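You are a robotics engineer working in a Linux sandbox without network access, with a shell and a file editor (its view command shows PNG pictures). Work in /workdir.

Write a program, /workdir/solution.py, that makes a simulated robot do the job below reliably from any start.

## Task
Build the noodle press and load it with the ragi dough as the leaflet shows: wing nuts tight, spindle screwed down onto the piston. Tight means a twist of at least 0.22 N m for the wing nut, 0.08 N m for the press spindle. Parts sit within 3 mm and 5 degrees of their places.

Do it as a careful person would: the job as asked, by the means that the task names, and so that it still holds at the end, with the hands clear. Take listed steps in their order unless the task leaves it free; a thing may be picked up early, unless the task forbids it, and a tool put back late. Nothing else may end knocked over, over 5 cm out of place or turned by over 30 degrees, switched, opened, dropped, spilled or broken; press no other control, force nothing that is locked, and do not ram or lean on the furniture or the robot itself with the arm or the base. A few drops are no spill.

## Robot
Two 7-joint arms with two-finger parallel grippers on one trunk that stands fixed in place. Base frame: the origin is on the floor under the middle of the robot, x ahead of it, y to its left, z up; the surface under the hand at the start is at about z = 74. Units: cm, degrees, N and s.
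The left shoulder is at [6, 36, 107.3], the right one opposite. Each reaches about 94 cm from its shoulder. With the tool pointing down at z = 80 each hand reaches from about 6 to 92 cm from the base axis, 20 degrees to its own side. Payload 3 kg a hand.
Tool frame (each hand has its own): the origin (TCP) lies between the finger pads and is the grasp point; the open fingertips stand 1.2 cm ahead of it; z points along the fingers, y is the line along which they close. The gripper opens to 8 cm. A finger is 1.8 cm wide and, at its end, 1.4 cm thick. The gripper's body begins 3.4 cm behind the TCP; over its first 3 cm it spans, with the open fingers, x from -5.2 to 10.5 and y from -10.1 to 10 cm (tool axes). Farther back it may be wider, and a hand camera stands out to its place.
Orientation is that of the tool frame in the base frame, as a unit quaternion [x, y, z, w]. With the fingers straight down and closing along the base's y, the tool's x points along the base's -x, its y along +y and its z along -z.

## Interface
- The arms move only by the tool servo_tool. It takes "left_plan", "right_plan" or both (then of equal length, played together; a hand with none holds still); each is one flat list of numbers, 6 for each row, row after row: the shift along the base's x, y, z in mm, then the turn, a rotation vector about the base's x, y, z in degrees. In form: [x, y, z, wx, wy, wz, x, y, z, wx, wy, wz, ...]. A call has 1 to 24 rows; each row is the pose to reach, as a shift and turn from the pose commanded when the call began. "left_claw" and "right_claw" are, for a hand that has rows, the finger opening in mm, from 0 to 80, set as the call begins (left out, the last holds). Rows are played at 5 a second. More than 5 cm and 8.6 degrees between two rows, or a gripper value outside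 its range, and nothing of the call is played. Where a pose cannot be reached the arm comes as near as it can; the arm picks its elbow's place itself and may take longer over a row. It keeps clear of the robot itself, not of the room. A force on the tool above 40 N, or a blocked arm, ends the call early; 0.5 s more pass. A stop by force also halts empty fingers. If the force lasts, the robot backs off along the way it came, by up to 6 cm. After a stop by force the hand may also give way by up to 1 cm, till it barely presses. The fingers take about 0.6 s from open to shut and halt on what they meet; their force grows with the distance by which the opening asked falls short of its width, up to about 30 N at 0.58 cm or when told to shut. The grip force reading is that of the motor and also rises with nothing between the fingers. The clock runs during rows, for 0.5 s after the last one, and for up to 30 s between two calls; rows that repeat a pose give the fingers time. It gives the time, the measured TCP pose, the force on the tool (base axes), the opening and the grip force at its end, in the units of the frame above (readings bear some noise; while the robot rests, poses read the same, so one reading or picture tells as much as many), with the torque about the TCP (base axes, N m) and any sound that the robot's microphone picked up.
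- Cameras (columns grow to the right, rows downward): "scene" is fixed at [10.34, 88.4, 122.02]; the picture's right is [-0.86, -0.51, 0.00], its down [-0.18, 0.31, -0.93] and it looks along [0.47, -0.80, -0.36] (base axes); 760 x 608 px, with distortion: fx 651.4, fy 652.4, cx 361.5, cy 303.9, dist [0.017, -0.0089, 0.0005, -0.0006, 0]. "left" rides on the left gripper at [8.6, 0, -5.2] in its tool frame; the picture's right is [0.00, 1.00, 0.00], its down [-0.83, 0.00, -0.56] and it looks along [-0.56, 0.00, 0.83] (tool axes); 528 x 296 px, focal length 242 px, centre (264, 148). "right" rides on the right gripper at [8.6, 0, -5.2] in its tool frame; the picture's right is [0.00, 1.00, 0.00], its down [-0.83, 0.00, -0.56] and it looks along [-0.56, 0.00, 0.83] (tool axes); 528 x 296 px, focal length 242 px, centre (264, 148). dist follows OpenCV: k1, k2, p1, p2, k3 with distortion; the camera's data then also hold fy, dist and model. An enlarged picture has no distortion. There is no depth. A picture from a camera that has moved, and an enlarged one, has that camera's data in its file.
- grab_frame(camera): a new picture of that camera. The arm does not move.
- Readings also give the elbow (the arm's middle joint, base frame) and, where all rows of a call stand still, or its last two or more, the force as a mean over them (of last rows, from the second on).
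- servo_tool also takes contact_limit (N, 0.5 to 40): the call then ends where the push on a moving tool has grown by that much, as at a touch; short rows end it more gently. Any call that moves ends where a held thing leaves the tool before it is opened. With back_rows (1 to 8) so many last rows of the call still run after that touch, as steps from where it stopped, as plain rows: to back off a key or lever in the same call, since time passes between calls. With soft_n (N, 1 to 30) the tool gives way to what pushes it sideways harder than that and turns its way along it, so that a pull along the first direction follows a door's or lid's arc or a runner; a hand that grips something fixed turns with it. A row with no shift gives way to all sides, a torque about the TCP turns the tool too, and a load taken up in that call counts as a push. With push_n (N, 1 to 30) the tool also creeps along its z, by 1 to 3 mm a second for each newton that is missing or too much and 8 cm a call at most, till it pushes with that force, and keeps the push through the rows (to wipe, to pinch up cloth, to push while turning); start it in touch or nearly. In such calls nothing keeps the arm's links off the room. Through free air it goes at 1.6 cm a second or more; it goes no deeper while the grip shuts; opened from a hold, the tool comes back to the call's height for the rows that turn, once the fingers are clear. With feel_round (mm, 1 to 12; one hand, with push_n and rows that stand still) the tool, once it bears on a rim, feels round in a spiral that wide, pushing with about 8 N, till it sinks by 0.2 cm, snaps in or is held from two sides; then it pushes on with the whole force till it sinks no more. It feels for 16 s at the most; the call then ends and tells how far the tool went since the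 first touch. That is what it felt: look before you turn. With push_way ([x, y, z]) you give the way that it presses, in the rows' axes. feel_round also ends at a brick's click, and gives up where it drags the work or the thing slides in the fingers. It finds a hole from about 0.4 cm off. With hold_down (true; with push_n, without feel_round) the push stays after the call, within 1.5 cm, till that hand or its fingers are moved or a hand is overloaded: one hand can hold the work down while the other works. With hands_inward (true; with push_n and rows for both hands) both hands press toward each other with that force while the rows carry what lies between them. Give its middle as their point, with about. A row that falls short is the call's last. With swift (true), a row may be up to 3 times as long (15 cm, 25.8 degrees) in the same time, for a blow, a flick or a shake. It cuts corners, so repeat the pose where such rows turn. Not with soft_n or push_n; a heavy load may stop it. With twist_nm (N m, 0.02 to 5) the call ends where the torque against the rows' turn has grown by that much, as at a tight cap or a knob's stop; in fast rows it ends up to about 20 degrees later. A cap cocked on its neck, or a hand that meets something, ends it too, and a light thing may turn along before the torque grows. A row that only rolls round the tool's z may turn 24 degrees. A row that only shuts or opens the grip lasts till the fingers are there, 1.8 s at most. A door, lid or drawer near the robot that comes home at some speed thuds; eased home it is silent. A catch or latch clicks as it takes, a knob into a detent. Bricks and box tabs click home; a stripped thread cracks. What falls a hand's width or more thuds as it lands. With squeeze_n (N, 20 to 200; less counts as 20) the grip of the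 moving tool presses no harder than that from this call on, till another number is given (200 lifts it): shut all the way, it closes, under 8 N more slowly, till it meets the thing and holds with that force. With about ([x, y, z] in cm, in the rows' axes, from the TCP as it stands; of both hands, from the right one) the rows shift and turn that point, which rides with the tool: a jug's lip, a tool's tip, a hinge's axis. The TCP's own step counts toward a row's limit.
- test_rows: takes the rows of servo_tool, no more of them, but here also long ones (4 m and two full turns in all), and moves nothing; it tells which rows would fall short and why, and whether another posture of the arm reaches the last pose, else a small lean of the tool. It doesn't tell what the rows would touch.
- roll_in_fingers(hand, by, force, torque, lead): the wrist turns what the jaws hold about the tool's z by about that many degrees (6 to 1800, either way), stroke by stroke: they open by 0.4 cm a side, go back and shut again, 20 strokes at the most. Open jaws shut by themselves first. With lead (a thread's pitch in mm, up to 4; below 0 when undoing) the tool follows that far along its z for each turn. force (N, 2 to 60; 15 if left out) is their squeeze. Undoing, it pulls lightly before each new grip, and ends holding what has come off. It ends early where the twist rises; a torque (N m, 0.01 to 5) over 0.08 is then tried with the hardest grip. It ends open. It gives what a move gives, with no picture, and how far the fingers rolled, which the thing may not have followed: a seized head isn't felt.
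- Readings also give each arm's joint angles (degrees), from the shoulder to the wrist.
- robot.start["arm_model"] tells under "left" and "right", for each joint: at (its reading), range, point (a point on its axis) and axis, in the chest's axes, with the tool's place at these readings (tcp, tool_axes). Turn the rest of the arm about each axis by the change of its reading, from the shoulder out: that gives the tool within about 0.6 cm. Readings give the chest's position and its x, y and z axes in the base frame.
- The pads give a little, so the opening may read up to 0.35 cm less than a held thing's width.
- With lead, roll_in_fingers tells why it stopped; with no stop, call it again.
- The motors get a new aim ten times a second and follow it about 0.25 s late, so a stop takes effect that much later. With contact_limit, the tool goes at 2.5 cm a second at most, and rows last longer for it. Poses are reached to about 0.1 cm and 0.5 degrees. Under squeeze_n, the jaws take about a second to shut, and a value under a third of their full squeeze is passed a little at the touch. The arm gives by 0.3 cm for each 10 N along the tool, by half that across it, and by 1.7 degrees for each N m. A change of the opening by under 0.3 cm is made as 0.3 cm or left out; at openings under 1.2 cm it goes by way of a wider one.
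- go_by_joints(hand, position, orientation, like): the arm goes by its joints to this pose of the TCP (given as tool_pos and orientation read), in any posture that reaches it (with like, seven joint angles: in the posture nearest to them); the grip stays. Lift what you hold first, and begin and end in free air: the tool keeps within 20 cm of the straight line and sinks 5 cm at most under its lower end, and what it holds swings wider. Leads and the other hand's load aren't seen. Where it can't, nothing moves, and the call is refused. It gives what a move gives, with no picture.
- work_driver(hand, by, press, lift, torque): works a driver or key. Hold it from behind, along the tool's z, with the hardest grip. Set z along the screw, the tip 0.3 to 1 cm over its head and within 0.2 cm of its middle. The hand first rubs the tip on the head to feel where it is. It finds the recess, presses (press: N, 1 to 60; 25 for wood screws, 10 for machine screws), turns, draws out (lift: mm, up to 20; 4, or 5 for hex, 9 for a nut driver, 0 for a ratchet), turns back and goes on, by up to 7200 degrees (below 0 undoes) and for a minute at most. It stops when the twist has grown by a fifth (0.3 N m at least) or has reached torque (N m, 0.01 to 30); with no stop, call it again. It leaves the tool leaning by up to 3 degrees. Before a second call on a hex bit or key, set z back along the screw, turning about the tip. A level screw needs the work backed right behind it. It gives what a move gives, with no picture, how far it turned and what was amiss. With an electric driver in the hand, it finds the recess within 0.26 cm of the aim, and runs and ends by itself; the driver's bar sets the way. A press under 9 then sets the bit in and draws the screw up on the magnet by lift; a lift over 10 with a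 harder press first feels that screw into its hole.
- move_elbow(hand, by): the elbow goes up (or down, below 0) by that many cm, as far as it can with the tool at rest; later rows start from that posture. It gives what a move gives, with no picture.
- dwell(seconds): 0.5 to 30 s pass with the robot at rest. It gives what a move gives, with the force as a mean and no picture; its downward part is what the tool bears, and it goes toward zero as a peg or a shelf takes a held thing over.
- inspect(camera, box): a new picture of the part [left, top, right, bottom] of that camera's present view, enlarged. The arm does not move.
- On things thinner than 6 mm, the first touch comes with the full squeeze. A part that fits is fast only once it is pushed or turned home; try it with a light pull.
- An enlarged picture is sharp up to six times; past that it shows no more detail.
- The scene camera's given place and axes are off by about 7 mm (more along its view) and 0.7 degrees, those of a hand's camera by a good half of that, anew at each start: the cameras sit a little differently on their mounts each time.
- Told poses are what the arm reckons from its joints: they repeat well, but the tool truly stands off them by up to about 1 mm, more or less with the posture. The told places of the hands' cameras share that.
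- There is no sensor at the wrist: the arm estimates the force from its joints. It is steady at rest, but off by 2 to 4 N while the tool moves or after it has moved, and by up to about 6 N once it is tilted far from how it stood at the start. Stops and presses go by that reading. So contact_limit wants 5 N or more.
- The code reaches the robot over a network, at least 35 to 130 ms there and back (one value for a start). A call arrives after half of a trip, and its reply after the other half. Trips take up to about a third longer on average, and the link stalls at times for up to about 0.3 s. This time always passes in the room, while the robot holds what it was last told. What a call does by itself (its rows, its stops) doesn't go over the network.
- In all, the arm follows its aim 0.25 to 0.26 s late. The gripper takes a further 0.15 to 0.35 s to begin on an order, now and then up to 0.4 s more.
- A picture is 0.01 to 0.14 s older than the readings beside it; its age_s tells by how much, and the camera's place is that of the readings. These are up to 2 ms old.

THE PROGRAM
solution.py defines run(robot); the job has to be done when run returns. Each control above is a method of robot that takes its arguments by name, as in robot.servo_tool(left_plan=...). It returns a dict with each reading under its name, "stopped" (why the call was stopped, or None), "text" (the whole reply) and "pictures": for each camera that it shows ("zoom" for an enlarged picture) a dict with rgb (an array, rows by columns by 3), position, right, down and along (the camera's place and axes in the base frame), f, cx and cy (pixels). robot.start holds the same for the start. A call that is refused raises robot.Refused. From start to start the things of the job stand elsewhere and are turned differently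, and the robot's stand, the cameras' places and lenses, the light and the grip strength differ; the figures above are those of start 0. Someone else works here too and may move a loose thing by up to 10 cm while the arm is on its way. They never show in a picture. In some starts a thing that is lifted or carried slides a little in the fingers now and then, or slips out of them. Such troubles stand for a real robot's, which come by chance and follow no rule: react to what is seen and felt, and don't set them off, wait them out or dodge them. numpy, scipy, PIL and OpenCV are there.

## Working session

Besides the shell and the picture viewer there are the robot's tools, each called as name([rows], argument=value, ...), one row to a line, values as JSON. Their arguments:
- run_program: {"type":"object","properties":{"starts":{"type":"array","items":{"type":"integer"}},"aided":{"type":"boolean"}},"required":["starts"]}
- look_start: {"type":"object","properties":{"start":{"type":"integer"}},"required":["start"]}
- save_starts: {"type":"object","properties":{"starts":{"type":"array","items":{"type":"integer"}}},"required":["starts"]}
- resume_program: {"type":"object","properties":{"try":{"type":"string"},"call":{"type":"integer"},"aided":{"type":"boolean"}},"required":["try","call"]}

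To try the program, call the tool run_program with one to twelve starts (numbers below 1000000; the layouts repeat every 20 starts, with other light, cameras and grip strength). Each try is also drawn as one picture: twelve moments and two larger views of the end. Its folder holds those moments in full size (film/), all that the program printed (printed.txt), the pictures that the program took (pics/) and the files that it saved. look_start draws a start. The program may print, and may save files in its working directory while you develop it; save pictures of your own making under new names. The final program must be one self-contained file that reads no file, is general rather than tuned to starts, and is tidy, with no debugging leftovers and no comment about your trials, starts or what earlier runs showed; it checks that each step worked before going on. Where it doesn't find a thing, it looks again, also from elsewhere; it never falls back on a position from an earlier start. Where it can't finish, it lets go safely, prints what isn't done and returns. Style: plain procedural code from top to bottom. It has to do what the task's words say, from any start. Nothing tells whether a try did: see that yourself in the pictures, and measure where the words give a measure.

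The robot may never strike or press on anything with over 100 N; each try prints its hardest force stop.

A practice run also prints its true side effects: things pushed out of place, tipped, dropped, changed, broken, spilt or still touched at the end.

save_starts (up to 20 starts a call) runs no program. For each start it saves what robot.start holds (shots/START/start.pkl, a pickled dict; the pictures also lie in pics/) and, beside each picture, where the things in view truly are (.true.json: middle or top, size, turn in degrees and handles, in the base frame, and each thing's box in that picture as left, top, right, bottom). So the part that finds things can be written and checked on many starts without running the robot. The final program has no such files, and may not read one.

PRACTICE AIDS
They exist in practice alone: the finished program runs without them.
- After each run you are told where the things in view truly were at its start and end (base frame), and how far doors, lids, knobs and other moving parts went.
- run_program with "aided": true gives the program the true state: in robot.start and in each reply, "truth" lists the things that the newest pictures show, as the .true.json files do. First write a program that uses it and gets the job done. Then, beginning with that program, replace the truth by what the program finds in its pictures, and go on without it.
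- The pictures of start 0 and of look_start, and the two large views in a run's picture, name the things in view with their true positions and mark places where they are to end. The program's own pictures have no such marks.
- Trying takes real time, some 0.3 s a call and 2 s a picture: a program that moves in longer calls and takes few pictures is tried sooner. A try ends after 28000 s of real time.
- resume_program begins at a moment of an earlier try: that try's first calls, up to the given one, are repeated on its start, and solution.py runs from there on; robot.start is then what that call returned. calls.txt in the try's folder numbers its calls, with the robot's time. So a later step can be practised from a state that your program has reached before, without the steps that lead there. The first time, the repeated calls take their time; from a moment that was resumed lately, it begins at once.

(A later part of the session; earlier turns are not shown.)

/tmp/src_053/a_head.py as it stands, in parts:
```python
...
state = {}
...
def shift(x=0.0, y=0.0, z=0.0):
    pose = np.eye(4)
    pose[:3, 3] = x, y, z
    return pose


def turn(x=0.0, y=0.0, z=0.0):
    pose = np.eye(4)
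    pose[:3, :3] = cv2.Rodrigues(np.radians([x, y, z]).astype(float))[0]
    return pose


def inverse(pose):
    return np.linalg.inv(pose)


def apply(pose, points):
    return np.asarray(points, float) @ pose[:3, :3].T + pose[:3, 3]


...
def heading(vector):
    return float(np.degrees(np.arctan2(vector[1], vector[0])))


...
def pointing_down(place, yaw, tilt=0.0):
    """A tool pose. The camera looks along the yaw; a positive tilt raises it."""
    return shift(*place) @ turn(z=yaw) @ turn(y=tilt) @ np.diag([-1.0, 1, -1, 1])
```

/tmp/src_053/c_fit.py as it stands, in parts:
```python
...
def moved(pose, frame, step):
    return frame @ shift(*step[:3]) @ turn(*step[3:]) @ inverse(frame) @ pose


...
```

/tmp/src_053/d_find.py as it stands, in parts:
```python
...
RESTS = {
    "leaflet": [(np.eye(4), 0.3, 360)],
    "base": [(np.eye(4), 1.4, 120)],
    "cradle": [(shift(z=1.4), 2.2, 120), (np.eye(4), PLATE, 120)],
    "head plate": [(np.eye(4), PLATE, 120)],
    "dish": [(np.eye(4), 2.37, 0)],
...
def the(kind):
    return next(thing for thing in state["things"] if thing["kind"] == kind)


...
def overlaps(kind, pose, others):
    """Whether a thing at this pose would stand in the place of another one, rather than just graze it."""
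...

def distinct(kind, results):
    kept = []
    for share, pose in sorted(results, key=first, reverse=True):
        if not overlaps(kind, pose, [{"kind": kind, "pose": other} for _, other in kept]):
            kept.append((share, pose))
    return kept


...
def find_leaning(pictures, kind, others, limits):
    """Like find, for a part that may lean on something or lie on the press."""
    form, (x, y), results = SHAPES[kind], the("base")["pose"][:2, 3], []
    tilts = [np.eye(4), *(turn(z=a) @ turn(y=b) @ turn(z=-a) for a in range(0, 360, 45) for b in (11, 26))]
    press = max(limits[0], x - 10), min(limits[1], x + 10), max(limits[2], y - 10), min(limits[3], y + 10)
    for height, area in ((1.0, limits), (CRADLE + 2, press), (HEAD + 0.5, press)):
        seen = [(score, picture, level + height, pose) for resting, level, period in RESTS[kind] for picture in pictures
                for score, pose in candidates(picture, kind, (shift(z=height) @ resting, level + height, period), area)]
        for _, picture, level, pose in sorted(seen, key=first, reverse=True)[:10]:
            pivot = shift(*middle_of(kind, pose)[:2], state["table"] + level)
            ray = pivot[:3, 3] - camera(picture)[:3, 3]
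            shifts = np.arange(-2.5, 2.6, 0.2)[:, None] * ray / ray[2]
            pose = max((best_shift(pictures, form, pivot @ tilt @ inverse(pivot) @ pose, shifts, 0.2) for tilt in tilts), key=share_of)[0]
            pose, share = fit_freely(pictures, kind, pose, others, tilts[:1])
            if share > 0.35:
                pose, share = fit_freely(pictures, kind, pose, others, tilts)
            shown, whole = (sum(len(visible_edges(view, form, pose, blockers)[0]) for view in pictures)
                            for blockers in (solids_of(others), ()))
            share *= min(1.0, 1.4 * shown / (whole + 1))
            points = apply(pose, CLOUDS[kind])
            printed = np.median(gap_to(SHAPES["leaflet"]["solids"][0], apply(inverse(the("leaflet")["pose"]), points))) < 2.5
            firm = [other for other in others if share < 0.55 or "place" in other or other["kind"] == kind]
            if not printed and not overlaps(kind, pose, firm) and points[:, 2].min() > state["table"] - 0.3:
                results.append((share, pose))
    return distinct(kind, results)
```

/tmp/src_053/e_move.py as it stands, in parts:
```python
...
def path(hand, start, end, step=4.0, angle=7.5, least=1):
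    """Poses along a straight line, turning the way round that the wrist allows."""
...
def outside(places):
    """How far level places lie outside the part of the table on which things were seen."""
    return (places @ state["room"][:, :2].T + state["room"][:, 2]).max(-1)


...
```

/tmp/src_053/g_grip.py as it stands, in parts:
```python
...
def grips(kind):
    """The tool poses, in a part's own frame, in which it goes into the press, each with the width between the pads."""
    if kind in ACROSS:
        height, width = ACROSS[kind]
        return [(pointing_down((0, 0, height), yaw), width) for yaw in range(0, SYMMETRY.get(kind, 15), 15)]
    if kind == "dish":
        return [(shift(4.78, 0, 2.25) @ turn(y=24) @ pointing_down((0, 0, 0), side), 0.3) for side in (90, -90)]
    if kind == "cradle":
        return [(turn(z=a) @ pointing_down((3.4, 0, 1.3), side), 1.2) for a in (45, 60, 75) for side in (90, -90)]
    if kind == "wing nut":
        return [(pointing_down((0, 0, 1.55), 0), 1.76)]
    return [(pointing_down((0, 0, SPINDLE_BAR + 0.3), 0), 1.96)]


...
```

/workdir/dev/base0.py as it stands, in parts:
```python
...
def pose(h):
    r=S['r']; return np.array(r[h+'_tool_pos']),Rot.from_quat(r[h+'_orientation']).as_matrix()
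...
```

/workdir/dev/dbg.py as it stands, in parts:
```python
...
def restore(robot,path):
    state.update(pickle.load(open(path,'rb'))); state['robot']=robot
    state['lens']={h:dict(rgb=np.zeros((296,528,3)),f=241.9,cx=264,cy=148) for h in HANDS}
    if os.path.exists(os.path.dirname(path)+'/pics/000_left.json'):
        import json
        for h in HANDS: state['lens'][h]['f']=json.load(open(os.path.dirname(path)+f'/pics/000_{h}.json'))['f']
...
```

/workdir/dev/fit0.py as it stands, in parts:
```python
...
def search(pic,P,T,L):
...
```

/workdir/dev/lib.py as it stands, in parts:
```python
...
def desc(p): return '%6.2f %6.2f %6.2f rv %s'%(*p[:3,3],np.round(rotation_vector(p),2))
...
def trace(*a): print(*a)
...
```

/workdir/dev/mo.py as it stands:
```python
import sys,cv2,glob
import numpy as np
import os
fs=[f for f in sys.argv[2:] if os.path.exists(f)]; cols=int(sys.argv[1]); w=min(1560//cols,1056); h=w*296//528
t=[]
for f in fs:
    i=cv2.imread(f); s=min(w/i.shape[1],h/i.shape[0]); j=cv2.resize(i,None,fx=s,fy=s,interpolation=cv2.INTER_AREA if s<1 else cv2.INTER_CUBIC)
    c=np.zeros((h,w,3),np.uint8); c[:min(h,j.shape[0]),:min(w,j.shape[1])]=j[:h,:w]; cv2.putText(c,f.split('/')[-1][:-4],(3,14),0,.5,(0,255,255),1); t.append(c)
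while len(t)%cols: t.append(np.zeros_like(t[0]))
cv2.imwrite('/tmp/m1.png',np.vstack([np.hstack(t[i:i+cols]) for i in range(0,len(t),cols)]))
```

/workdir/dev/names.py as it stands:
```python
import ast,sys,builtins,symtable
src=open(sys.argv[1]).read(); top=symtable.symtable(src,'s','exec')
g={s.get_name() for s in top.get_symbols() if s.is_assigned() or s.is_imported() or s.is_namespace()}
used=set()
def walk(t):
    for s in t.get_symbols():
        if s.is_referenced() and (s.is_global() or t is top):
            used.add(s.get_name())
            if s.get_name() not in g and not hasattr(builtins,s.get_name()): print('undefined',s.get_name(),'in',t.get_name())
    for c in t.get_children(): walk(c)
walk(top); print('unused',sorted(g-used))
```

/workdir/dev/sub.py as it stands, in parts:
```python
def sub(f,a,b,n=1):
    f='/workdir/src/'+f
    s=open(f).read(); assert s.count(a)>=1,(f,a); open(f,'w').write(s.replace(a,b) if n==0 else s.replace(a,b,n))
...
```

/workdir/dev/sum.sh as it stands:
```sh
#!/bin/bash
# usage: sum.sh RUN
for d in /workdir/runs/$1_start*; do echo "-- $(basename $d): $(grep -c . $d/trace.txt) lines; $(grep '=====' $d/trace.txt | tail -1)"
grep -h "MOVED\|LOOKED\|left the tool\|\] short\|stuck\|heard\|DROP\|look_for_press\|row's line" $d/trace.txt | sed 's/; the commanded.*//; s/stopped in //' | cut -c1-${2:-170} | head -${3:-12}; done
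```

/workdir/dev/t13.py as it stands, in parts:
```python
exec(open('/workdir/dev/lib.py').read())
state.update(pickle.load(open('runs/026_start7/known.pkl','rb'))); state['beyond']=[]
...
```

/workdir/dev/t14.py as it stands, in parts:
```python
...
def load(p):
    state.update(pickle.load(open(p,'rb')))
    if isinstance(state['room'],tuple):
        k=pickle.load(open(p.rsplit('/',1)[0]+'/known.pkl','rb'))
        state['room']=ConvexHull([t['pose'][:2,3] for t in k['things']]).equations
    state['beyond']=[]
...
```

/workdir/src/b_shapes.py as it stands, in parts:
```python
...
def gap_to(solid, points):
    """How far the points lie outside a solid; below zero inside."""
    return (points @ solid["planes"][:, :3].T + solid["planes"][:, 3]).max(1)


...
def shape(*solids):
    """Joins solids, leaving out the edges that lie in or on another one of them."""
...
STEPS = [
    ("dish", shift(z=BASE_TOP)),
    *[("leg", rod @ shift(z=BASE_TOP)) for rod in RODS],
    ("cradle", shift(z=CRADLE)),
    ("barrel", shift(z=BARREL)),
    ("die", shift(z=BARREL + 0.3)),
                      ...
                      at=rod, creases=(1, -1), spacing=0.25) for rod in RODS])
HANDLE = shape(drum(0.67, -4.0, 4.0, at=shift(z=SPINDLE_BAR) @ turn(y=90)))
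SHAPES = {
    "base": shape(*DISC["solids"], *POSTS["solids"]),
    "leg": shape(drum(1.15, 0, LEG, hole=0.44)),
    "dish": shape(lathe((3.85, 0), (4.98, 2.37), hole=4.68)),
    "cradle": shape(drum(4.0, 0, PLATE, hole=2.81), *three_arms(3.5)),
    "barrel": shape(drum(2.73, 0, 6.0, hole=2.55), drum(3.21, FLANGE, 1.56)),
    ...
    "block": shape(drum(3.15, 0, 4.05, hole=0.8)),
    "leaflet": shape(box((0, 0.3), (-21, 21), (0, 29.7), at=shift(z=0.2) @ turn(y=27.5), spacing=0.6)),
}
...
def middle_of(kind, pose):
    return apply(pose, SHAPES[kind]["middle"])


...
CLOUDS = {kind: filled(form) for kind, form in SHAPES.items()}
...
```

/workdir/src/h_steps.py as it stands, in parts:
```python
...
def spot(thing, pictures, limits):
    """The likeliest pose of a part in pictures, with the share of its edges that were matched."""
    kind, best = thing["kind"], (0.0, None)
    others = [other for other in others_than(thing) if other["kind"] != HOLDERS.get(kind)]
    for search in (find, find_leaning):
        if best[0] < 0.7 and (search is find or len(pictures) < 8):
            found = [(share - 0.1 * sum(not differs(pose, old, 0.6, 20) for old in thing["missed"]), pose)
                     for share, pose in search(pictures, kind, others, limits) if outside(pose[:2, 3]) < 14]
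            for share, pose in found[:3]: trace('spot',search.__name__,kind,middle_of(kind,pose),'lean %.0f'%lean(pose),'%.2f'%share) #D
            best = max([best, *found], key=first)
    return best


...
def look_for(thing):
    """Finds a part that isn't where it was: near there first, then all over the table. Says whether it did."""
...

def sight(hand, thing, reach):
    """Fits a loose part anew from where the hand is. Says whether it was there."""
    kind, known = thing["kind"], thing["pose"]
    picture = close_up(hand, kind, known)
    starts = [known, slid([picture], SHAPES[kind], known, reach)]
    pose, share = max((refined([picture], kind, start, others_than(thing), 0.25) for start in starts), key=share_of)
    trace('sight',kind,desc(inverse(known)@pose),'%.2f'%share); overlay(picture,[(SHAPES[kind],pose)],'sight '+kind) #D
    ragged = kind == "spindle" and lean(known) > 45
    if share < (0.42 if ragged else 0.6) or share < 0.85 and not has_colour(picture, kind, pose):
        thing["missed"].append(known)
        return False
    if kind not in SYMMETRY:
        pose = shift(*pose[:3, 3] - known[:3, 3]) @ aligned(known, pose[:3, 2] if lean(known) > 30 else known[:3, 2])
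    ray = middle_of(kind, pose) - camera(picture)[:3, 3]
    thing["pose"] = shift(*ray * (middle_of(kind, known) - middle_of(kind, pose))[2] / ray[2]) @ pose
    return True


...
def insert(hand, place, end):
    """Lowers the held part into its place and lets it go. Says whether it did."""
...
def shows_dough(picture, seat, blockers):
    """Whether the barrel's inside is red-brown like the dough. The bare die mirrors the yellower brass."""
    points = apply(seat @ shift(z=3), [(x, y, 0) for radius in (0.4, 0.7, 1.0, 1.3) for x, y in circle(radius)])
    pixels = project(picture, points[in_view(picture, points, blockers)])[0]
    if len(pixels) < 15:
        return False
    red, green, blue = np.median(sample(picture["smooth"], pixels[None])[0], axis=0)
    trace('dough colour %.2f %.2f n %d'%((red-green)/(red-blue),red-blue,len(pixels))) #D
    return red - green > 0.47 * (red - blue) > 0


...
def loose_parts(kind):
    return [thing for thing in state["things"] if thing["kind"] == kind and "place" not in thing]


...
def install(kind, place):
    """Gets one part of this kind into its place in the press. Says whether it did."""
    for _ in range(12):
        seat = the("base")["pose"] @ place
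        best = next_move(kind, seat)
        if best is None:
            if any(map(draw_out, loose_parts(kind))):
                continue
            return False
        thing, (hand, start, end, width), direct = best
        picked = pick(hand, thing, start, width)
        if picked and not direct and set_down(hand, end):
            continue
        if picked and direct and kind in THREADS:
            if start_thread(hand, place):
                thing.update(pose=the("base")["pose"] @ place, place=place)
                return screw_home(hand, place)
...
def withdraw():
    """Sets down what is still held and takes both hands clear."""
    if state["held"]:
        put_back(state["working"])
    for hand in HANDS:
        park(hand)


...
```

```bash
cd /workdir && cat dev/drops.py | head -30; python dev/drops.py 046 047 053 054 2>&1 | cut -c1-170 | tail -60; grep -n "sleeve" runs/054_start65/trace.txt | head -20 | cut -c1-200
```

```text
import re,glob,sys
for d in sorted(sum((glob.glob(f'/workdir/runs/{r}_start*') for r in sys.argv[1:]),[])):
    L=open(d+'/trace.txt').read().split('\n'); out=[]; n=0; g=None; last=None
    for i,l in enumerate(L):
        m=re.match(r'\[(\d+) (\d+)\] (.*)',l)
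        if not m: continue
        c,t,s=int(m[1]),int(m[2]),m[3]
        if s.startswith('gripped'): n+=1; g=(t,re.search(r'gap (\S+)',s)[1]); k=0
        if s.startswith('held'):
            q=re.match(r'held (\D+?) +(-?\d\S+) +(\S+) +(\S+) rv \[(.*?)\] (\S+)',s); last=q[1]
            v=[float(q[j]) for j in (2,3,4)]; rv=[float(x) for x in q[5].split()]
            k+=1
            if k>1 and (abs(v[0])>0.25 or abs(v[2])>0.25 or max(map(abs,rv))>5): out.append('slide %s@%d gap %s %s %s'%(last,c,g[1],v,[round(x) for x in rv]))
        if 'left the tool' in s and g and last!='dough' and t-g[0]<60 and not any('pinch' in x for x in L[i:i+4]): out.append('DROP %s@%d gap %s after %ds'%(last,c,g[1],t-g[0]))
    print(d[-11:],n,'grips:','; '.join(out))
/046_start6 1 grips: 
047_start21 20 grips: 
047_start22 21 grips: 
047_start23 22 grips: DROP sleeve@375 gap 1.79 after 5s; DROP wing nut@676 gap 4.07 after 1s
047_start24 25 grips: DROP wing nut@502 gap 4.08 after 3s; slide wing nut@555 gap 4.08 [0.03, 0.06, 0.06] [5, 9, -3]; DROP wing nut@849 gap 1.68 after 4s; slide wing nut@
047_start26 22 grips: slide dough@336 gap 3.6 [-0.04, -0.03, 0.15] [0, -5, 0]; DROP wing nut@655 gap 1.66 after 1s; DROP wing nut@778 gap 1.66 after 1s; DROP wing nut@803
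047_start27 26 grips: 
047_start30 20 grips: slide wing nut@810 gap 4.05 [0.01, -0.03, -0.05] [-5, 12, 2]
047_start31 24 grips: DROP leg@161 gap 2.25 after 8s; DROP barrel@265 gap 5.48 after 1s
047_start34 22 grips: 
047_start38 26 grips: DROP barrel@258 gap 5.47 after 4s; DROP sleeve@404 gap 1.79 after 2s; DROP head plate@510 gap 3.33 after 2s
053_start60 21 grips: DROP sleeve@421 gap 1.77 after 1s
053_start61 20 grips: 
053_start62 21 grips: DROP leg@235 gap 2.26 after 33s
053_start63 22 grips: 
053_start64 20 grips: 
053_start65 9 grips: 
053_start66 28 grips: DROP leg@214 gap 2.27 after 1s; DROP cradle@267 gap 1.2 after 6s; DROP sleeve@531 gap 1.76 after 1s; slide head plate@594 gap 3.33 [0.09, -0.01, 0.0
053_start67 25 grips: slide sleeve@488 gap 1.75 [0.28, 0.0, 0.98] [1, 1, 2]; DROP wing nut@584 gap 4.06 after 1s
053_start68 23 grips: slide head plate@560 gap 3.3 [-0.0, 0.02, 0.0] [0, 0, 6]; slide wing nut@882 gap 4.06 [0.02, 0.1, 0.05] [6, 9, -4]
053_start69 23 grips: DROP sleeve@403 gap 1.78 after 2s; slide head plate@529 gap 3.33 [0.01, -0.01, -0.07] [0, 0, 6]
054_start65 15 grips: DROP sleeve@382 gap 1.76 after 4s; DROP sleeve@437 gap 1.72 after 7s; DROP sleeve@552 gap 1.76 after 1s
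054_start70 20 grips: slide cradle@232 gap 1.27 [0.34, 0.02, 0.0] [-1, 0, -4]
054_start71 23 grips: DROP sleeve@420 gap 1.76 after 10s
054_start72 22 grips: 
054_start73 22 grips: DROP leg@149 gap 2.24 after 1s; slide spindle@986 gap 1.94 [0.03, -0.01, 0.16] [-1, -1, -5]
054_start74 22 grips: 
054_start75 25 grips: DROP leg@173 gap 2.27 after 7s; DROP piston@442 gap 1.56 after 2s; DROP wing nut@631 gap 1.66 after 6s; DROP wing nut@915 gap 4.04 after 2s
054_start76 21 grips: 
054_start77 22 grips: 
054_start78 22 grips: slide head plate@515 gap 3.35 [0.08, 0.03, -0.07] [0, 0, -9]
054_start79 3 grips: DROP leg@179 gap 2.2 after 3s
17:[106 139] sleeve  61.05  10.09  73.98 rv [-0.08  0.11  0.08] 0.68
18:[106 139] sleeve  53.64  -4.89  74.03 rv [-0.06  0.12 -0.29] 0.61
19:[106 139] sleeve  60.39  -3.88  74.05 rv [-0.01  0.06 -5.6 ] 0.56
164:[367 518] ===== 9 sleeve
165:[374 525] sight sleeve   0.01   0.00   0.02 rv [ 0.01 -0.01 -2.17] 0.73
166:[376 528] sight sleeve  -0.04  -0.00   0.03 rv [ 0.01 -0.03 -5.33] 0.68
168:[379 532] held sleeve   0.00   0.13  -0.01 rv [ 0.67 -0.47 -0.02] 0.74 gap 1.76 TRUE err [-0.1  -0.07  0.06] in tool [-0.13 -0.02  2.42] tilt 1/0.8
169:[381 533] held sleeve   0.00  -0.02  -0.00 rv [ 0.07  0.41 -0.03] 0.61 gap 1.76 TRUE err [-0.09 -0.06  0.  ] in tool [-0.11 -0.02  2.36] tilt 1/0.7
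172:[397 555] spot find sleeve [71.28  7.82 74.72] lean 90 0.66
173:[397 555] spot find sleeve [59.93  3.   77.15] lean 0 0.64
174:[397 555] spot find sleeve [69.83 -9.8  74.56] lean 90 0.43
175:[397 555] spot find_leaning sleeve [59.92  3.   77.15] lean 1 0.65
176:[397 555] spot find_leaning sleeve [54.41  4.78 83.9 ] lean 13 0.29
177:[397 555] spot find_leaning sleeve [52.69  9.18 92.48] lean 25 0.28
178:[397 555] LOOKED sleeve True near [59.23  4.11 74.05] est [71.28  7.82 74.72] 90 [([61.0, 10.0, 77.1], 0), ([60.0, 3.0, 77.1], 0), ([53.8, -4.9, 77.1], 0)]
179:[402 579] sight sleeve   0.01   0.03   0.02 rv [-0.   -0.03  0.11] 0.75
180:[404 582] sight sleeve   0.01  -0.03   0.06 rv [-0.   -0.04  1.03] 0.70
182:[407 586] held sleeve   0.00   0.06   0.02 rv [ 0.19  0.43 -0.26] 0.79 gap 1.76 TRUE err [ 0.04 -0.08  0.  ] in tool [ 0.06 -0.03  2.42] tilt 0/0.5
183:[409 587] held sleeve   0.00   0.01  -0.04 rv [-0.06 -0.28 -0.05] 0.46 gap 1.76 TRUE err [-0.06 -0.03  0.05] in tool [-0.05  0.04  2.42] tilt 0/0.3
185:[412 592] held sleeve  -0.00   0.02  -0.01 rv [-0.04 -0.17 -0.07] 0.59 gap 1.76 TRUE err [-0.04 -0.05  0.07] in tool [-0.04  0.05  2.43] tilt 0/0.1
```

```bash
cd /workdir && cat > dev/drops2.py <<'EOF'
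import re,glob,sys
for d in sorted(sum((glob.glob(f'/workdir/runs/{r}_start*') for r in sys.argv[1:]),[])):
    L=open(d+'/trace.txt').read().split('\n')
    for i,l in enumerate(L):
        if 'left the tool' in l and i and '] way' in L[i-1]:
            row=int(re.search(r'row (\d+)',l)[1]); hs=L[i-1].split('way ')[1].split()
            k=[x for x in L[:i] if '] held' in x][-1]; kind=re.search(r'held (\D+?) +-?\d',k)[1]
            nxt=[x for x in L[i:i+60] if 'LOOKED' in x][:1]
            r=re.sub(r'\[\(.*','',nxt[0].split('LOOKED')[1]) if nxt else ''
            print(d[-11:],kind,'call',l.split(']')[0][1:].split()[0],'row',row,'of',len(hs),'h',hs[max(0,row-3):row],r)
EOF
python dev/drops2.py 03? 04? 05? | cut -c1-170
```

```text
047_start23 sleeve call 375 row 14 of 21 h ['15', '15', '15']  sleeve True near [50.85 -5.28 74.08] est [47.45 -8.38 77.15] 0 
047_start24 wing nut call 502 row 6 of 20 h ['5', '5', '5']  wing nut True near [36.68 -5.21 74.89] est [39.94 -6.4  74.8 ] 58 
047_start24 wing nut call 849 row 8 of 25 h ['4', '4', '4']  wing nut True near [48.61  6.43 74.  ] est [53.21  5.26 74.81] 58 
047_start31 leg call 161 row 7 of 28 h ['15', '15', '9']  leg True near [49.51 27.67 74.02] est [49.37 23.04 76.78] 0 
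047_start38 barrel call 258 row 9 of 18 h ['14', '14', '14']  barrel True near [60.32 -7.69 74.03] est [ 59.14 -10.99  77.01] 0 
049_start40 leg call 149 row 8 of 26 h ['8', '8', '8']  leg True near [ 70.33 -26.74  73.93] est [ 70.6  -33.92  75.04] 90 
049_start40 leg call 212 row 7 of 24 h ['9', '10', '10']  leg True near [ 66.84 -16.65  74.01] est [ 69.11 -18.57  75.05] 90 
049_start48 leg call 138 row 11 of 40 h ['8', '13', '13']  leg True near [57.05 23.65 74.01] est [55.43 21.74 76.75] 0 
049_start49 sleeve call 579 row 17 of 24 h ['8', '10', '15']  sleeve True near [50.99 -7.88 73.96] est [ 46.51 -14.19  74.85] 90 
053_start66 cradle call 267 row 1 of 15 h ['9']  cradle True near [48.28 19.63 75.32] est [47.66 19.4  90.39] 0 
053_start66 wing nut call 793 row 6 of 35 h ['4', '4', '4']  wing nut True near [58.17 28.73 74.  ] est [60.29 25.95 75.1 ] 1 
054_start65 sleeve call 382 row 9 of 10 h ['23', '23', '23']  sleeve True near [59.23  4.11 74.05] est [71.28  7.82 74.72] 90 
054_start65 sleeve call 437 row 21 of 18 h []  sleeve True near [42.28 17.52 73.98] est [45.2  26.38 74.94] 90 
054_start75 leg call 173 row 22 of 29 h ['13', '13', '13']  leg True near [40.37 19.33 73.89] est [40.38 16.31 76.73] 0 
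054_start75 dough call 347 row 6 of 13 h ['14', '15', '20']  dough True near [40.56  4.35 74.42] est [40.07  3.38 75.95] 16 
054_start75 wing nut call 631 row 15 of 19 h ['16', '16', '18']  wing nut True near [59.33  5.31 74.  ] est [58.59  4.18 75.06] 0 
054_start79 leg call 179 row 5 of 12 h ['12', '12', '12']  leg False near [36.   11.43 73.83] est [36.   11.43 76.58] 0 
```

```bash
cd /workdir && grep -n -B6 -A6 "40 N\|above\|force on the tool" runs/054_start74/trace.txt | grep -v "as much as was asked" | grep -B5 -A5 "STOP" | cut -c1-220 | head -40; grep -h -B4 -A3 "STOP" runs/053_start62/trace.txt | grep -v "as much as was asked\|left the tool\|row's line" | grep -B4 -A3 STOP | cut -c1-220 | head -30; cat runs/05[34]_start*/trace.txt | grep STOP | sed 's/.*hand): //; s/; the comm.*//' | cut -c1-60 | sort | uniq -c | sort -rn | head
```

```text
77-[218 335] seated leg  -0.01   0.01  -0.01 rv [-0.04 -0.    0.37] 0.98
78-[218 335] saved s03 at call 218
79-[218 335] ===== 4 cradle
80-[227 348] sight cradle  -0.03  -0.05   0.12 rv [-0.02 -0.04  0.06] 0.94
81-[229 351] sight cradle  -0.06   0.08   0.17 rv [-0.03 -0.04 -0.  ] 0.97
82:[231 354] STOP stopped in row 1 (left hand): the force on the tool passed its limit at 40 N (the readings are from 
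83-[232 356] gripped p [63.13 25.88 76.64] rv [0.   0.   0.46] F [0.2, 1.7, 1.0] Tz 0.2 gap 1.24 44.0
84-[233 356] held cradle   0.01   0.01   0.00 rv [ 0.94 -0.16 -1.26] 0.80 gap 1.24 TRUE err [ 0.19  0.19 -0.13] in tool [-1.35 -2.39  0.84] tilt 0/1.1
85-[235 357] held cradle   0.01   0.02   0.03 rv [-0.08 -0.06 -0.33] 0.84 gap 1.24 TRUE err [ 0.13  0.16 -0.13] in tool [-1.42 -2.39  0.87] tilt 0/0.9
86-[235 357] way 5 5 5 5 7 8 19 19 19 19 19 19 19 19 19
87-[238 363] held cradle   0.01   0.01  -0.04 rv [-0.24 -0.01 -0.24] 0.87 gap 1.24 TRUE err [ 0.15  0.12 -0.07] in tool [-1.4  -2.42  0.89] tilt 1/0.5
[223 353] saved s03 at call 223
[223 353] ===== 4 cradle
[230 361] sight cradle   0.08   0.02   0.02 rv [ 0.01 -0.02  0.05] 0.92
[232 364] sight cradle  -0.03   0.00   0.04 rv [-0.03  0.01 -0.08] 0.98
[234 367] STOP stopped in row 1 (left hand): the force on the tool passed its limit at 40 N (the readings are from 
[236 369] gripped p [55.23 42.57 76.65] rv [ 0.11  0.11 -1.26] F [0.9, 0.2, -1.9] Tz -0.12 gap 1.25 22.0
[237 369] held cradle   0.01   0.07  -0.02 rv [ 0.2  -0.04 -0.08] 0.99 gap 1.25 TRUE err [ 0.03 -0.07 -0.02] in tool [-1.64 -2.94  0.84] tilt 0/0.1
[239 371] held cradle   0.01   0.02  -0.01 rv [-0.12 -0.02 -0.06] 0.99 gap 1.25 TRUE err [ 0.03 -0.03 -0.04] in tool [-1.63 -2.88  0.82] tilt 0/0.2
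--
[598 892] stroke left 0.28/0.31 j7 -133 p [59.16 19.87 90.83] rv [  -0.47    0.31 -151.76] F [-0.3, 0.0, -1.7] Tz -0.06 gap 1.68 21.8
[604 902] stroke left 0.22/0.23 j7 -133 p [59.15 19.85 90.75] rv [  -0.63   -0.   -152.12] F [0.6, 1.6, -0.8] Tz -0.05 gap 1.68 21.9
[610 916] stroke left 0.16/0.15 j7 -133 p [59.12 19.83 90.67] rv [  -0.78    0.31 -152.12] F [-2.2, -0.4, -1.9] Tz 0.03 gap 1.68 22.0
[616 928] stroke left 0.10/0.14 j7 -132 p [59.12 19.84 90.66] rv [  -0.47   -0.   -151.76] F [0.1, 0.0, -2.6] Tz 0.1 gap 1.68 22.1
[622 938] STOP stopped in row 7 (left hand): the torque grew by the amount asked; the commanded pose is now the mea
[622 938] stroke left 0.12/0.12 j7 -7 p [59.17 19.86 90.64] rv [  0.    -0.23 -21.9 ] F [1.3, 0.3, -0.4] Tz -0.24 gap 1.68 22.2
[625 942] tighten [-0.13, -0.06, -0.1] wanted 0.25 yaw 40
[629 946] tighten [0.13, 0.13, 0.07] wanted 0.25 yaw 38
--
[737 1123] stroke left 0.26/0.30 j7 -136 p [48.94 25.77 90.82] rv [  -0.15   -0.15 -148.57] F [-2.1, -0.3, -1.0] Tz -0.02 gap 1.68 22.1
[743 1134] stroke left 0.20/0.28 j7 -135 p [48.96 25.74 90.8 ] rv [   0.31   -0.   -148.57] F [-1.1, -1.1, -0.8] Tz -0.14 gap 1.68 22.4
[749 1148] stroke left 0.14/0.17 j7 -135 p [48.96 25.78 90.69] rv [  -0.     -0.   -148.57] F [-2.5, -1.5, -1.7] Tz -0.04 gap 1.68 22.1
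[755 1164] stroke left 0.08/0.13 j7 -134 p [49.03 25.79 90.65] rv [   0.46    0.15 -148.2 ] F [0.2, 1.0, -0.3] Tz 0.13 gap 1.68 21.9
[761 1173] STOP stopped in row 8 (left hand): the torque grew by the amount asked; the commanded pose is now the mea
[761 1173] stroke left 0.15/0.15 j7 -15 p [49.03 25.75 90.67] rv [ -0.12   0.12 -27.77] F [0.7, -0.8, -1.3] Tz -0.1 gap 1.68 22.2
[764 1177] tighten [-0.12, -0.07, -0.06] wanted 0.49 yaw 31
[768 1181] tighten [0.03, 0.05, 0.09] wanted 0.49 yaw 28
--
[937 1438] stroke left 0.23/0.24 j7 -133 p [48.87 14.05 90.76] rv [  -0.16    0.33 -162.17] F [0.4, -0.2, -0.3] Tz -0.1 gap 1.68 22.2
[943 1451] stroke left 0.17/0.19 j7 -133 p [48.82 14.04 90.71] rv [   0.33    0.16 -162.39] F [1.2, 1.1, 1.0] Tz -0.1 gap 1.68 22.1
[949 1463] stroke left 0.11/0.13 j7 -133 p [48.86 14.06 90.65] rv [  -0.     -0.   -162.39] F [0.2, 2.1, 0.0] Tz -0.11 gap 1.68 21.9
    312 the force on the tool changed by as much as was asked
     72 the torque grew by the amount asked
     39 the held thing left the tool
      2 the force on the tool passed its limit at 40 N (the readings
```

```bash
cd /workdir && sed -n '228,236p' runs/054_start74/calls.txt | cut -c1-330; sed -n '232,238p' runs/053_start62/calls.txt | cut -c1-330; python dev/mo.py 2 runs/054_start74/o0229_sight_cradle.jpg runs/054_start74/o0233_held_cradle.jpg runs/053_start62/o0232_sight_cradle.jpg runs/053_start62/o0237_held_cradle.jpg
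```

```text
228 351.3 s servo_tool
229 351.4 s inspect
230 353.4 s servo_tool
231 354.4 s servo_tool
232 355.8 s servo_tool
233 355.9 s inspect
234 357.1 s servo_tool
235 357.2 s inspect
236 361.9 s servo_tool
232 364.2 s inspect
233 366.4 s servo_tool
234 367.4 s servo_tool
235 368.1 s servo_tool
236 369.3 s servo_tool
237 369.4 s inspect
238 370.7 s servo_tool
```

View /tmp/m1.png

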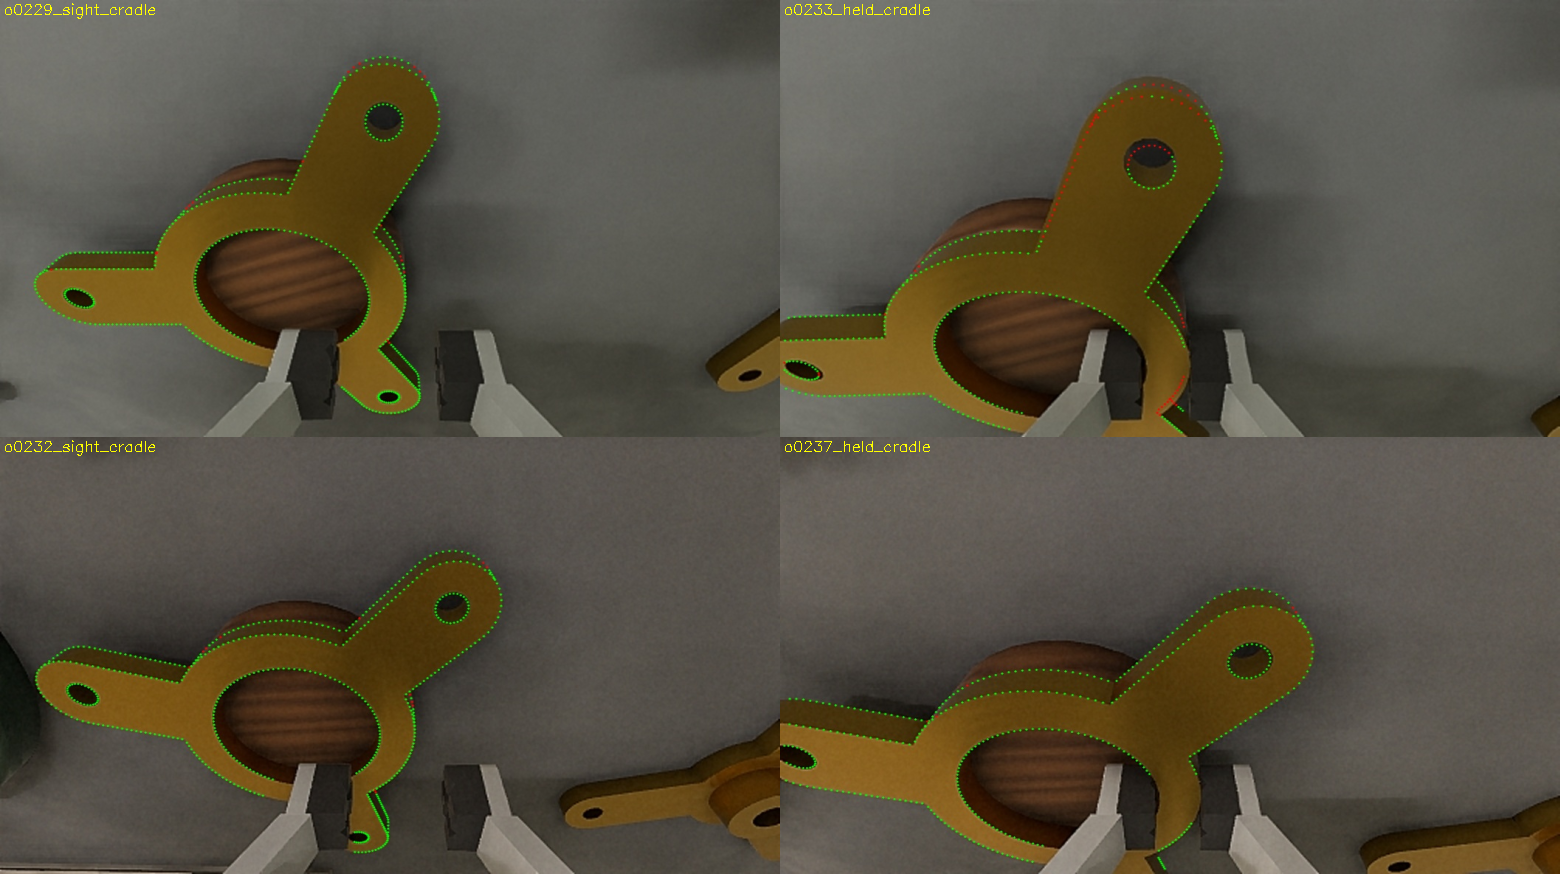

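```bash
cd /workdir && python - <<'EOF'
import sys
sys.path.insert(0,'/workdir/dev')
from sub import *
sub('g_grip.py','pointing_down((3.4, 0, 1.3), side)','pointing_down((3.4, 0, 1.38), side)')
sub('d_find.py','''            points = apply(pose, CLOUDS[kind])
            printed = np.median(gap_to(SHAPES["leaflet"]["solids"][0], apply(inverse(the("leaflet")["pose"]), points))) < 2.5
            firm = [other for other in others if share < 0.55 or "place" in other or other["kind"] == kind]
            if not printed and not overlaps(kind, pose, firm) and points[:, 2].min() > state["table"] - 0.3:
                results.append((share, pose))
''','''            firm = [other for other in others if share < 0.55 or "place" in other or other["kind"] == kind]
            sunk = apply(pose, CLOUDS[kind])[:, 2].min() < state["table"] - 0.3
            if not (sunk or on_leaflet(kind, pose, 2.5) or overlaps(kind, pose, firm)):
                results.append((share, pose))
''')
sub('d_find.py','''def distinct(kind, results):''','''def on_leaflet(kind, pose, margin):
    """Whether a part at this pose would lie behind the leaflet's face or this near it, and so be just a mark on it."""
    x, y, _ = apply(inverse(the("leaflet")["pose"] @ LEAFLET), middle_of(kind, pose))
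    return x > -margin and abs(y) < 21 + margin


def distinct(kind, results):''')
sub('b_shapes.py','''at=shift(z=0.2) @ turn(y=27.5), spacing=0.6''','''at=LEAFLET, spacing=0.6''')
sub('b_shapes.py','''HANDLE = shape(''','''LEAFLET = shift(z=0.2) @ turn(y=27.5)
HANDLE = shape(''')
sub('h_steps.py','''                     for share, pose in search(pictures, kind, others, limits) if outside(pose[:2, 3]) < 14]
''','''                     for share, pose in search(pictures, kind, others, limits)
                     if outside(pose[:2, 3]) < 14 and not on_leaflet(kind, pose, 0.3)]
''')
EOF
cat > /tmp/a.py <<'EOF'
exec(open('dev/t14.py').read().split("if __name__")[0])
load('runs/054_start65/s10.pkl')
th=loose_parts('sleeve')[0]
print(apply(inverse(the("leaflet")["pose"] @ LEAFLET), middle_of('sleeve', th['pose'])))
for d in sorted(glob.glob('runs/05[34]_start*')):
    load(d+'/known.pkl')
    L=the('leaflet')['pose']
    loc=[(apply(inverse(L@LEAFLET),middle_of(t['kind'],t['pose'])),t['kind']) for t in state['things'] if t['kind']!='leaflet']
    w=max([l for l in loc if abs(l[0][1])<23],key=lambda l:l[0][0])
    print(d[-7:],L[:3,3].round(1),'%.0f'%heading(L[:3,0]),w[0].round(1),w[1])
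EOF
./build.sh dev/x0.py; python /tmp/a.py
```

```text
[0.384 4.176 0.797]
start60 [85.7 -2.8 74. ] 3 [ -8.8 -18.1  -1.8] leg
start61 [81.8  3.7 74. ] 3 [ -8.1 -14.5  -1. ] sleeve
start62 [68.2 17.4 74.2] -2 [ -9.  -21.9  -2.3] leg
start63 [70.3 17.1 74.2] -7 [ -4.4 -13.8  -1.8] wing nut
start64 [69.3 20.4 74.2] -3 [-10.1 -21.7  -2.2] barrel
start65 [70.3  3.7 74. ] -3 [-9.2 11.4 -4.2] wing nut
start66 [67.9 28.7 74. ] 2 [ -4.8 -19.4   0.1] leg
start67 [85.5 19.3 74.1] 7 [-7.4 -4.8 -0.5] sleeve
start68 [84.6 22.  73.9] 6 [-13.   17.6  -5.1] cradle
start69 [71.9 11.8 74.2] 1 [-7.4  1.3 -3.6] wing nut
start65 [70.3  3.7 74. ] -3 [-9.2 11.4 -4.2] wing nut
start70 [76.5 12.3 74.1] 0 [-4.  -5.8  0.9] sleeve
start71 [86.9 29.7 74. ] -3 [-5.1 -3.5 -2. ] wing nut
start72 [73.9 17.9 74.1] 2 [-4.9 -6.4 -1.9] wing nut
start73 [78.5  4.5 74. ] 2 [-5.  12.  -1.9] wing nut
start74 [80.9  9.8 74. ] 3 [-8.7 -5.1 -4.1] wing nut
start75 [71.2 13.  74.2] 1 [-5.4 -8.8 -2.3] wing nut
start76 [70.9 19.7 74.2] -2 [ -5.  -13.3  -2. ] wing nut
start77 [80.3 18.4 74.1] -4 [ -8.  -17.5  -1.1] sleeve
start78 [74.4 10.  74.2] 2 [ -7.9 -20.8  -1.2] sleeve
start79 [75.3  0.6 73.9] 7 [-5.8  5.7 -0.1] sleeve
```

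```bash
cd /workdir && python - <<'EOF'
import sys
sys.path.insert(0,'/workdir/dev')
from sub import *
sub('h_steps.py','''            if any(map(draw_out, loose_parts(kind))):
                continue
''','''            if any(map(draw_out, loose_parts(kind))) or any(map(found_elsewhere, loose_parts(kind))):
                continue
''')
sub('h_steps.py','''def sight(hand, thing, reach):''','''def found_elsewhere(thing):
    """Looks anew for a part that may have been mistaken or moved. Says whether it lies elsewhere."""
    known = middle_of(thing["kind"], thing["pose"])
    thing["missed"].append(thing["pose"])
    return look_for(thing) and np.linalg.norm(middle_of(thing["kind"], thing["pose"]) - known) > 1


def sight(hand, thing, reach):''')
EOF
cat dev/x20.py; cat build.sh; grep -n "saved s10" runs/054_start65/trace.txt
cat > dev/x22.py <<'EOF'
def run(robot):
    restore(robot,'/workdir/runs/054_start65/s10.pkl')
    state['reading']={**state['reading'],**robot.start}
    for i in (11,):
        trace('=====',i,install(*STEPS[i]))
    withdraw()
EOF
./build.sh dev/x22.py
```

```text
def run(robot):
    restore(robot,PKL); state['reading']={**state['reading'],**robot.start}; state['aim']={}; state['beyond']=[]
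    for t in state['things']: t.setdefault('missed',[])
    ok=install(*STEPS[N])
    trace('RESULT',ok)
PKL='/workdir/runs/041_start6/s14.pkl'; N=15
#!/bin/bash
cd /workdir; cat src/*.py dev/dbg.py $1 > solution.py; python -c "compile(open('solution.py').read(),'s','exec')"
258:[589 860] saved s10 at call 589
```

```bash
cd /workdir && cat > dev/x22.py <<'EOF'
def run(robot):
    restore(robot,'/workdir/runs/047_start30/s07.pkl'); state['reading']={**state['reading'],**robot.start}; state['aim']={}; state['beyond']=[]
    for t in state['things']: t.setdefault('missed',[])
    p=the('piston'); L=the('leaflet')['pose']
    trace('true',desc(p['pose']))
    p['pose']=shift(*apply(L,[0.9,0,0])[:2],state['table'])@RESTS['piston'][1][0]
    trace('RESULT',install(*STEPS[8]))
    withdraw()
EOF
./build.sh dev/x22.py
```

```text
(no output)
```

resume_program(try="047_start30", call=333, aided=true)

```text
start 30: the program ran to its end; ended at 635 s after 125 calls; force stops 0; side effects: none; picture: runs/055_start30/film.png
truly, at the start (base frame, cm): press base middle [61.1, 4.9, 82.0], turned -90.0 degrees; steel noodle dish middle [42.3, 16.1, 75.2], turned 77.0 degrees; barrel cradle middle [65.2, 24.0, 75.8], turned -98.0 degrees; head plate middle [65.6, 43.1, 75.0], turned -21.0 degrees; press barrel middle [64.7, -21.0, 77.0], turned 64.0 degrees; noodle die middle [47.4, -5.0, 74.6], turned 99.0 degrees; ragi dough middle [44.0, -20.4, 75.9], turned -93.0 degrees; brass piston middle [53.2, -16.7, 75.6], turned -126.0 degrees; black press leg middle [70.1, -12.7, 76.7], turned 179.0 degrees; steel press sleeve middle [73.4, 6.5, 77.1], turned 31.0 degrees; black press leg middle [55.7, -10.6, 76.7], turned 175.0 degrees; steel press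 sleeve middle [64.4, -13.9, 77.1], turned 137.0 degrees; black press leg middle [45.7, 2.2, 76.7], turned -86.0 degrees; steel press sleeve middle [51.8, -28.4, 77.1], turned 138.0 degrees; wing nut middle [78.9, -26.8, 74.9], turned -58.0 degrees; wing nut middle [58.1, -33.8, 74.9], turned 60.0 degrees
truly, at the end (base frame, cm): press base middle [61.1, 4.9, 82.0], turned -90.0 degrees; steel noodle dish middle [61.1, 4.8, 77.0], turned 106.0 degrees; barrel cradle middle [62.8, 4.9, 81.7], turned -90.0 degrees; head plate middle [65.6, 43.1, 75.0], turned -21.0 degrees; press barrel middle [61.0, 4.9, 83.9], turned 80.0 degrees; ragi dough middle [60.8, 5.0, 82.9], turned -62.0 degrees; brass piston middle [61.0, 4.8, 86.1], turned -112.0 degrees; black press leg middle [57.7, 10.8, 78.5], turned -161.0 degrees; steel press sleeve middle [73.4, 6.5, 77.1], turned 31.0 degrees; black press leg middle [57.7, -1.0, 78.5], turned 175.0 degrees; steel press sleeve middle [64.4, -13.9, 77.1], turned 137.0 degrees; black press leg middle [67.9, 4.9, 78.5], turned -66.0 degrees; steel press sleeve middle [51.8, -28.4, 77.1], turned 138.0 degrees; wing nut middle [78.9, -26.8, 74.9], turned -58.0 degrees; wing nut middle [58.1, -33.8, 74.9], turned 60.0 degrees; wing nut middle [38.5, 2.3, 74.9], turned -99.0 degrees
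```

```bash
cd /workdir && grep -v "   left" runs/055_start30/trace.txt | cut -c1-130 | head -14; python dev/t33.py 054 | sed 's/held.*final/final/; s/resid.*//'; grep -h "dough colour" runs/054_start*/trace.txt | cut -d' ' -f5,6 | tr '\n' ';'; dev/sum.sh 054 150 40 | grep -v "stuck\|left the tool\|thud" | cut -c1-170
```

```text
[333 460] true  53.15 -16.74  73.90 rv [0.02 0.02 1.94]
[342 473] spot find piston [70.47  0.51 75.61] lean 0 0.04
[342 473] spot find_leaning piston [64.2  23.39 79.  ] lean 11 0.30
[342 473] spot find_leaning piston [66.46  4.82 83.58] lean 40 0.29
[342 473] spot find_leaning piston [63.57 11.   88.82] lean 28 0.25
[402 548] spot find piston [ 53.2  -16.73  75.46] lean 0 0.87
[402 548] spot find piston [66.87 46.64 75.61] lean 0 0.17
[402 548] spot find piston [68.33 37.15 75.58] lean 0 0.17
[418 583] spot find piston [ 53.19 -16.69  75.51] lean 0 0.81
[418 583] LOOKED piston True near [76.71 12.25 76.45] est [ 53.19 -16.69  75.51] 0 [([53.2, -16.7, 75.6], 0)]
[427 599] sight piston  -0.00  -0.07   0.10 rv [-0.02  0.05 -3.72] 0.97
[429 601] sight piston  -0.05   0.04   0.15 rv [-0.03  0.04 -2.97] 0.98
[431 605] gripped p [ 53.28 -16.8   76.94] rv [  0.    -0.24 -44.92] F [0.1, 0.1, 1.9] Tz 0.03 gap 1.55 29.6
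[432 605] held piston   0.01   0.02  -0.12 rv [-0.97  3.17  0.19] 0.93 gap 1.55 TRUE err [0.02 0.08 0.04] in tool [0.06 0.08 1.34]
054_start65 l yaw  -31 final [0. 0.] 
054_start70 l yaw  -30 final [0. 0.] 
054_start71 l yaw  -15 final [0. 0.] 
054_start72 l yaw  -25 final [0. 0.] 
054_start73 l yaw  -15 final [0.1  0.03] 
054_start74 l yaw  -30 final [ 0.05 -0.09] 
054_start75 l yaw  -17 final [0.1  0.03] 
054_start76 l yaw  -15 final [ 0.12 -0.07] 
054_start77 l yaw  -27 final [0. 0.] 
054_start78 l yaw  -30 final [0. 0.] 
0.61 0.59;0.60 0.71;0.65 0.40;0.62 0.49;0.62 0.48;0.59 0.59;0.50 0.44;0.60 0.77;0.59 0.65;0.56 0.54;-- 054_start65: 259 lines; [589 860] ===== 11 sleeve
[397 555] LOOKED sleeve True near [59.23  4.11 74.05] est [71.28  7.82 74.72] 90 [([61.0, 10.0, 77.1], 0), ([60.0, 3.0, 77.1], 0), ([53.8, -4.9, 77.1]
[461 661] look_for_press   0.11   0.03  -0.04 rv [-0.    0.   -0.07] 0.74
[487 702] LOOKED sleeve True near [42.28 17.52 73.98] est [45.2  26.38 74.94] 90 [([45.1, 26.4, 74.9], 90), ([60.0, 3.0, 77.1], 0), ([54.0, 9.6, 85.2]
[501 731] MOVED steel press sleeve [32.3 22.9 74.9] 90 was [array([61. , 10. , 77.1]), array([60.5, -3.9, 77.1]), array([53.8, -4.9, 77.1])]
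[514 753] LOOKED sleeve True near [28.47 22.89 74.94] est [32.19 22.92 74.86] 90 [([32.3, 22.9, 74.9], 90), ([60.0, 3.0, 77.1], 0), ([54.0, 9.6, 85.2]
[566 829] LOOKED sleeve True near [33.11 -2.57 74.  ] est [32.87 -2.86 77.1 ] 0 [([32.9, -2.9, 77.1], 180), ([60.0, 3.0, 77.1], 0), ([54.0, 9.6, 85.2]
-- 054_start70: 395 lines; [1009 1488] ===== 17 end
-- 054_start71: 433 lines; [1081 1590] ===== 17 end
[444 588] LOOKED sleeve True near [59.91 -8.38 74.  ] est [58.23 -6.87 74.78] 90 [([69.8, 24.9, 85.2], 0), ([58.3, -6.8, 74.9], 90), ([73.5, -5.0, 77.
[827 1194] MOVED wing nut [76.6 35.2 74.8] 90 was [array([81.3, 26.6, 74.9]), array([70.2,  6.3, 74.9]), array([70.2,  6.3, 77.9])]
[837 1208] LOOKED wing nut True near [76.97 34.55 74.85] est [76.28 35.22 74.85] 90 [([76.4, 35.2, 74.9], 90), ([69.8, 25.0, 90.2], 0)]
-- 054_start72: 413 lines; [1065 1560] ===== 17 end
-- 054_start73: 397 lines; [1047 1659] ===== 17 end
[163 263] LOOKED leg True near [38.35  8.02 73.91] est [38.43  8.31 76.74] 0 [([38.3, 8.3, 76.7], 0), ([54.4, 2.9, 76.7], 0), ([53.4, -7.3, 76.7], 0)]
-- 054_start74: 399 lines; [1041 1566] ===== 17 end
-- 054_start75: 445 lines; [1129 1683] ===== 17 end
[192 289] LOOKED leg True near [40.37 19.33 73.89] est [40.38 16.31 76.73] 0 [([60.2, 19.3, 78.5], 0), ([40.3, 16.3, 76.7], 0), ([57.7, 3.0, 76.7], 0)
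[363 508] LOOKED dough True near [40.56  4.35 74.42] est [40.07  3.38 75.95] 16 [([40.0, 3.4, 76.0], 19)]
[456 630] LOOKED piston True near [47.87 -6.48 73.94] est [47.85 -6.58 75.56] 0 [([47.8, -6.5, 75.6], 0)]
[646 887] LOOKED wing nut True near [59.33  5.31 74.  ] est [58.59  4.18 75.06] 0 [([58.5, 4.2, 75.1], 0), ([35.3, 20.9, 74.9], 90)]
[939 1358] LOOKED wing nut True near [35.54 20.97 74.96] est [35.67 21.18 75.17] 2 [([60.2, 19.3, 90.2], 0), ([35.6, 21.2, 75.1], 0)]
-- 054_start76: 383 lines; [1001 1485] ===== 17 end
-- 054_start77: 407 lines; [1034 1510] ===== 17 end
-- 054_start78: 432 lines; [1082 1689] ===== 17 end
-- 054_start79: 91 lines; [164 267] ===== 2 leg
[422 634] LOOKED leg False near [36.   11.43 73.83] est [36.   11.43 76.58] 0 [([40.6, 7.2, 76.7], 0), ([59.7, 10.1, 78.5], 0), ([39.4, 1.6, 1.1], 90)
```

```bash
cd /workdir && python - <<'EOF'
import sys
sys.path.insert(0,'/workdir/dev')
from sub import *
sub('h_steps.py','    return red - green > 0.47 * (red - blue) > 0\n','    return red - green > 0.55 * (red - blue) - 0.08 > 0\n')
EOF
cat > final.sh <<'EOF'
#!/bin/bash
cd /workdir; cat src/*.py | grep -v '#D$' > solution.py; python -c "compile(open('solution.py').read(),'s','exec')"; python dev/names.py solution.py
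EOF
chmod +x final.sh; ./final.sh; wc -l solution.py; grep -n "#" solution.py | grep -v "# -----" | cut -c1-160; grep -n "trace\|overlay\|show(\|save(\|desc(\|open(\|import" solution.py; awk 'length>130' solution.py | wc -l;  awk 'length>120' solution.py | wc -l; python -m pyflakes solution.py 2>&1 | head
```

```text
unused ['WING', 'filled', 'run']
1965 solution.py
194:# The steps of the leaflet: each part and its place in the frame of the press base.
209:# The height at which each part first meets the press, and the lowest to which the tool can follow it.
243:# How much nearer to the hand's camera the pinched dough's middle lies than its outline suggests.
279:# The gripper without its fingers, in the tool frame: body, side box, camera, stalk, flange and plug.
526:# The ways in which each thing can rest: its pose over a point of the table, the height of its
527:# plainest edges, and the turn after which it looks the same again (0 if it is round).
1176:# For parts gripped from above across their axis: the height of the grip and their width there.
1179:# For parts that lie on their side: the same, and how far from upright they may be let go.
1775:# For threaded parts: the pitch, the twist to reach in N m, and how wide and how high the fingers
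1776:# go to get past the handle.
6:from itertools import chain, islice, product
8:import cv2
9:import numpy as np
10:from scipy.ndimage import grey_erosion, maximum_filter1d, uniform_filter1d
11:from scipy.spatial import ConvexHull, cKDTree
12:from scipy.spatial.transform import Rotation
4
29
python3.13: No module named pyflakes
```

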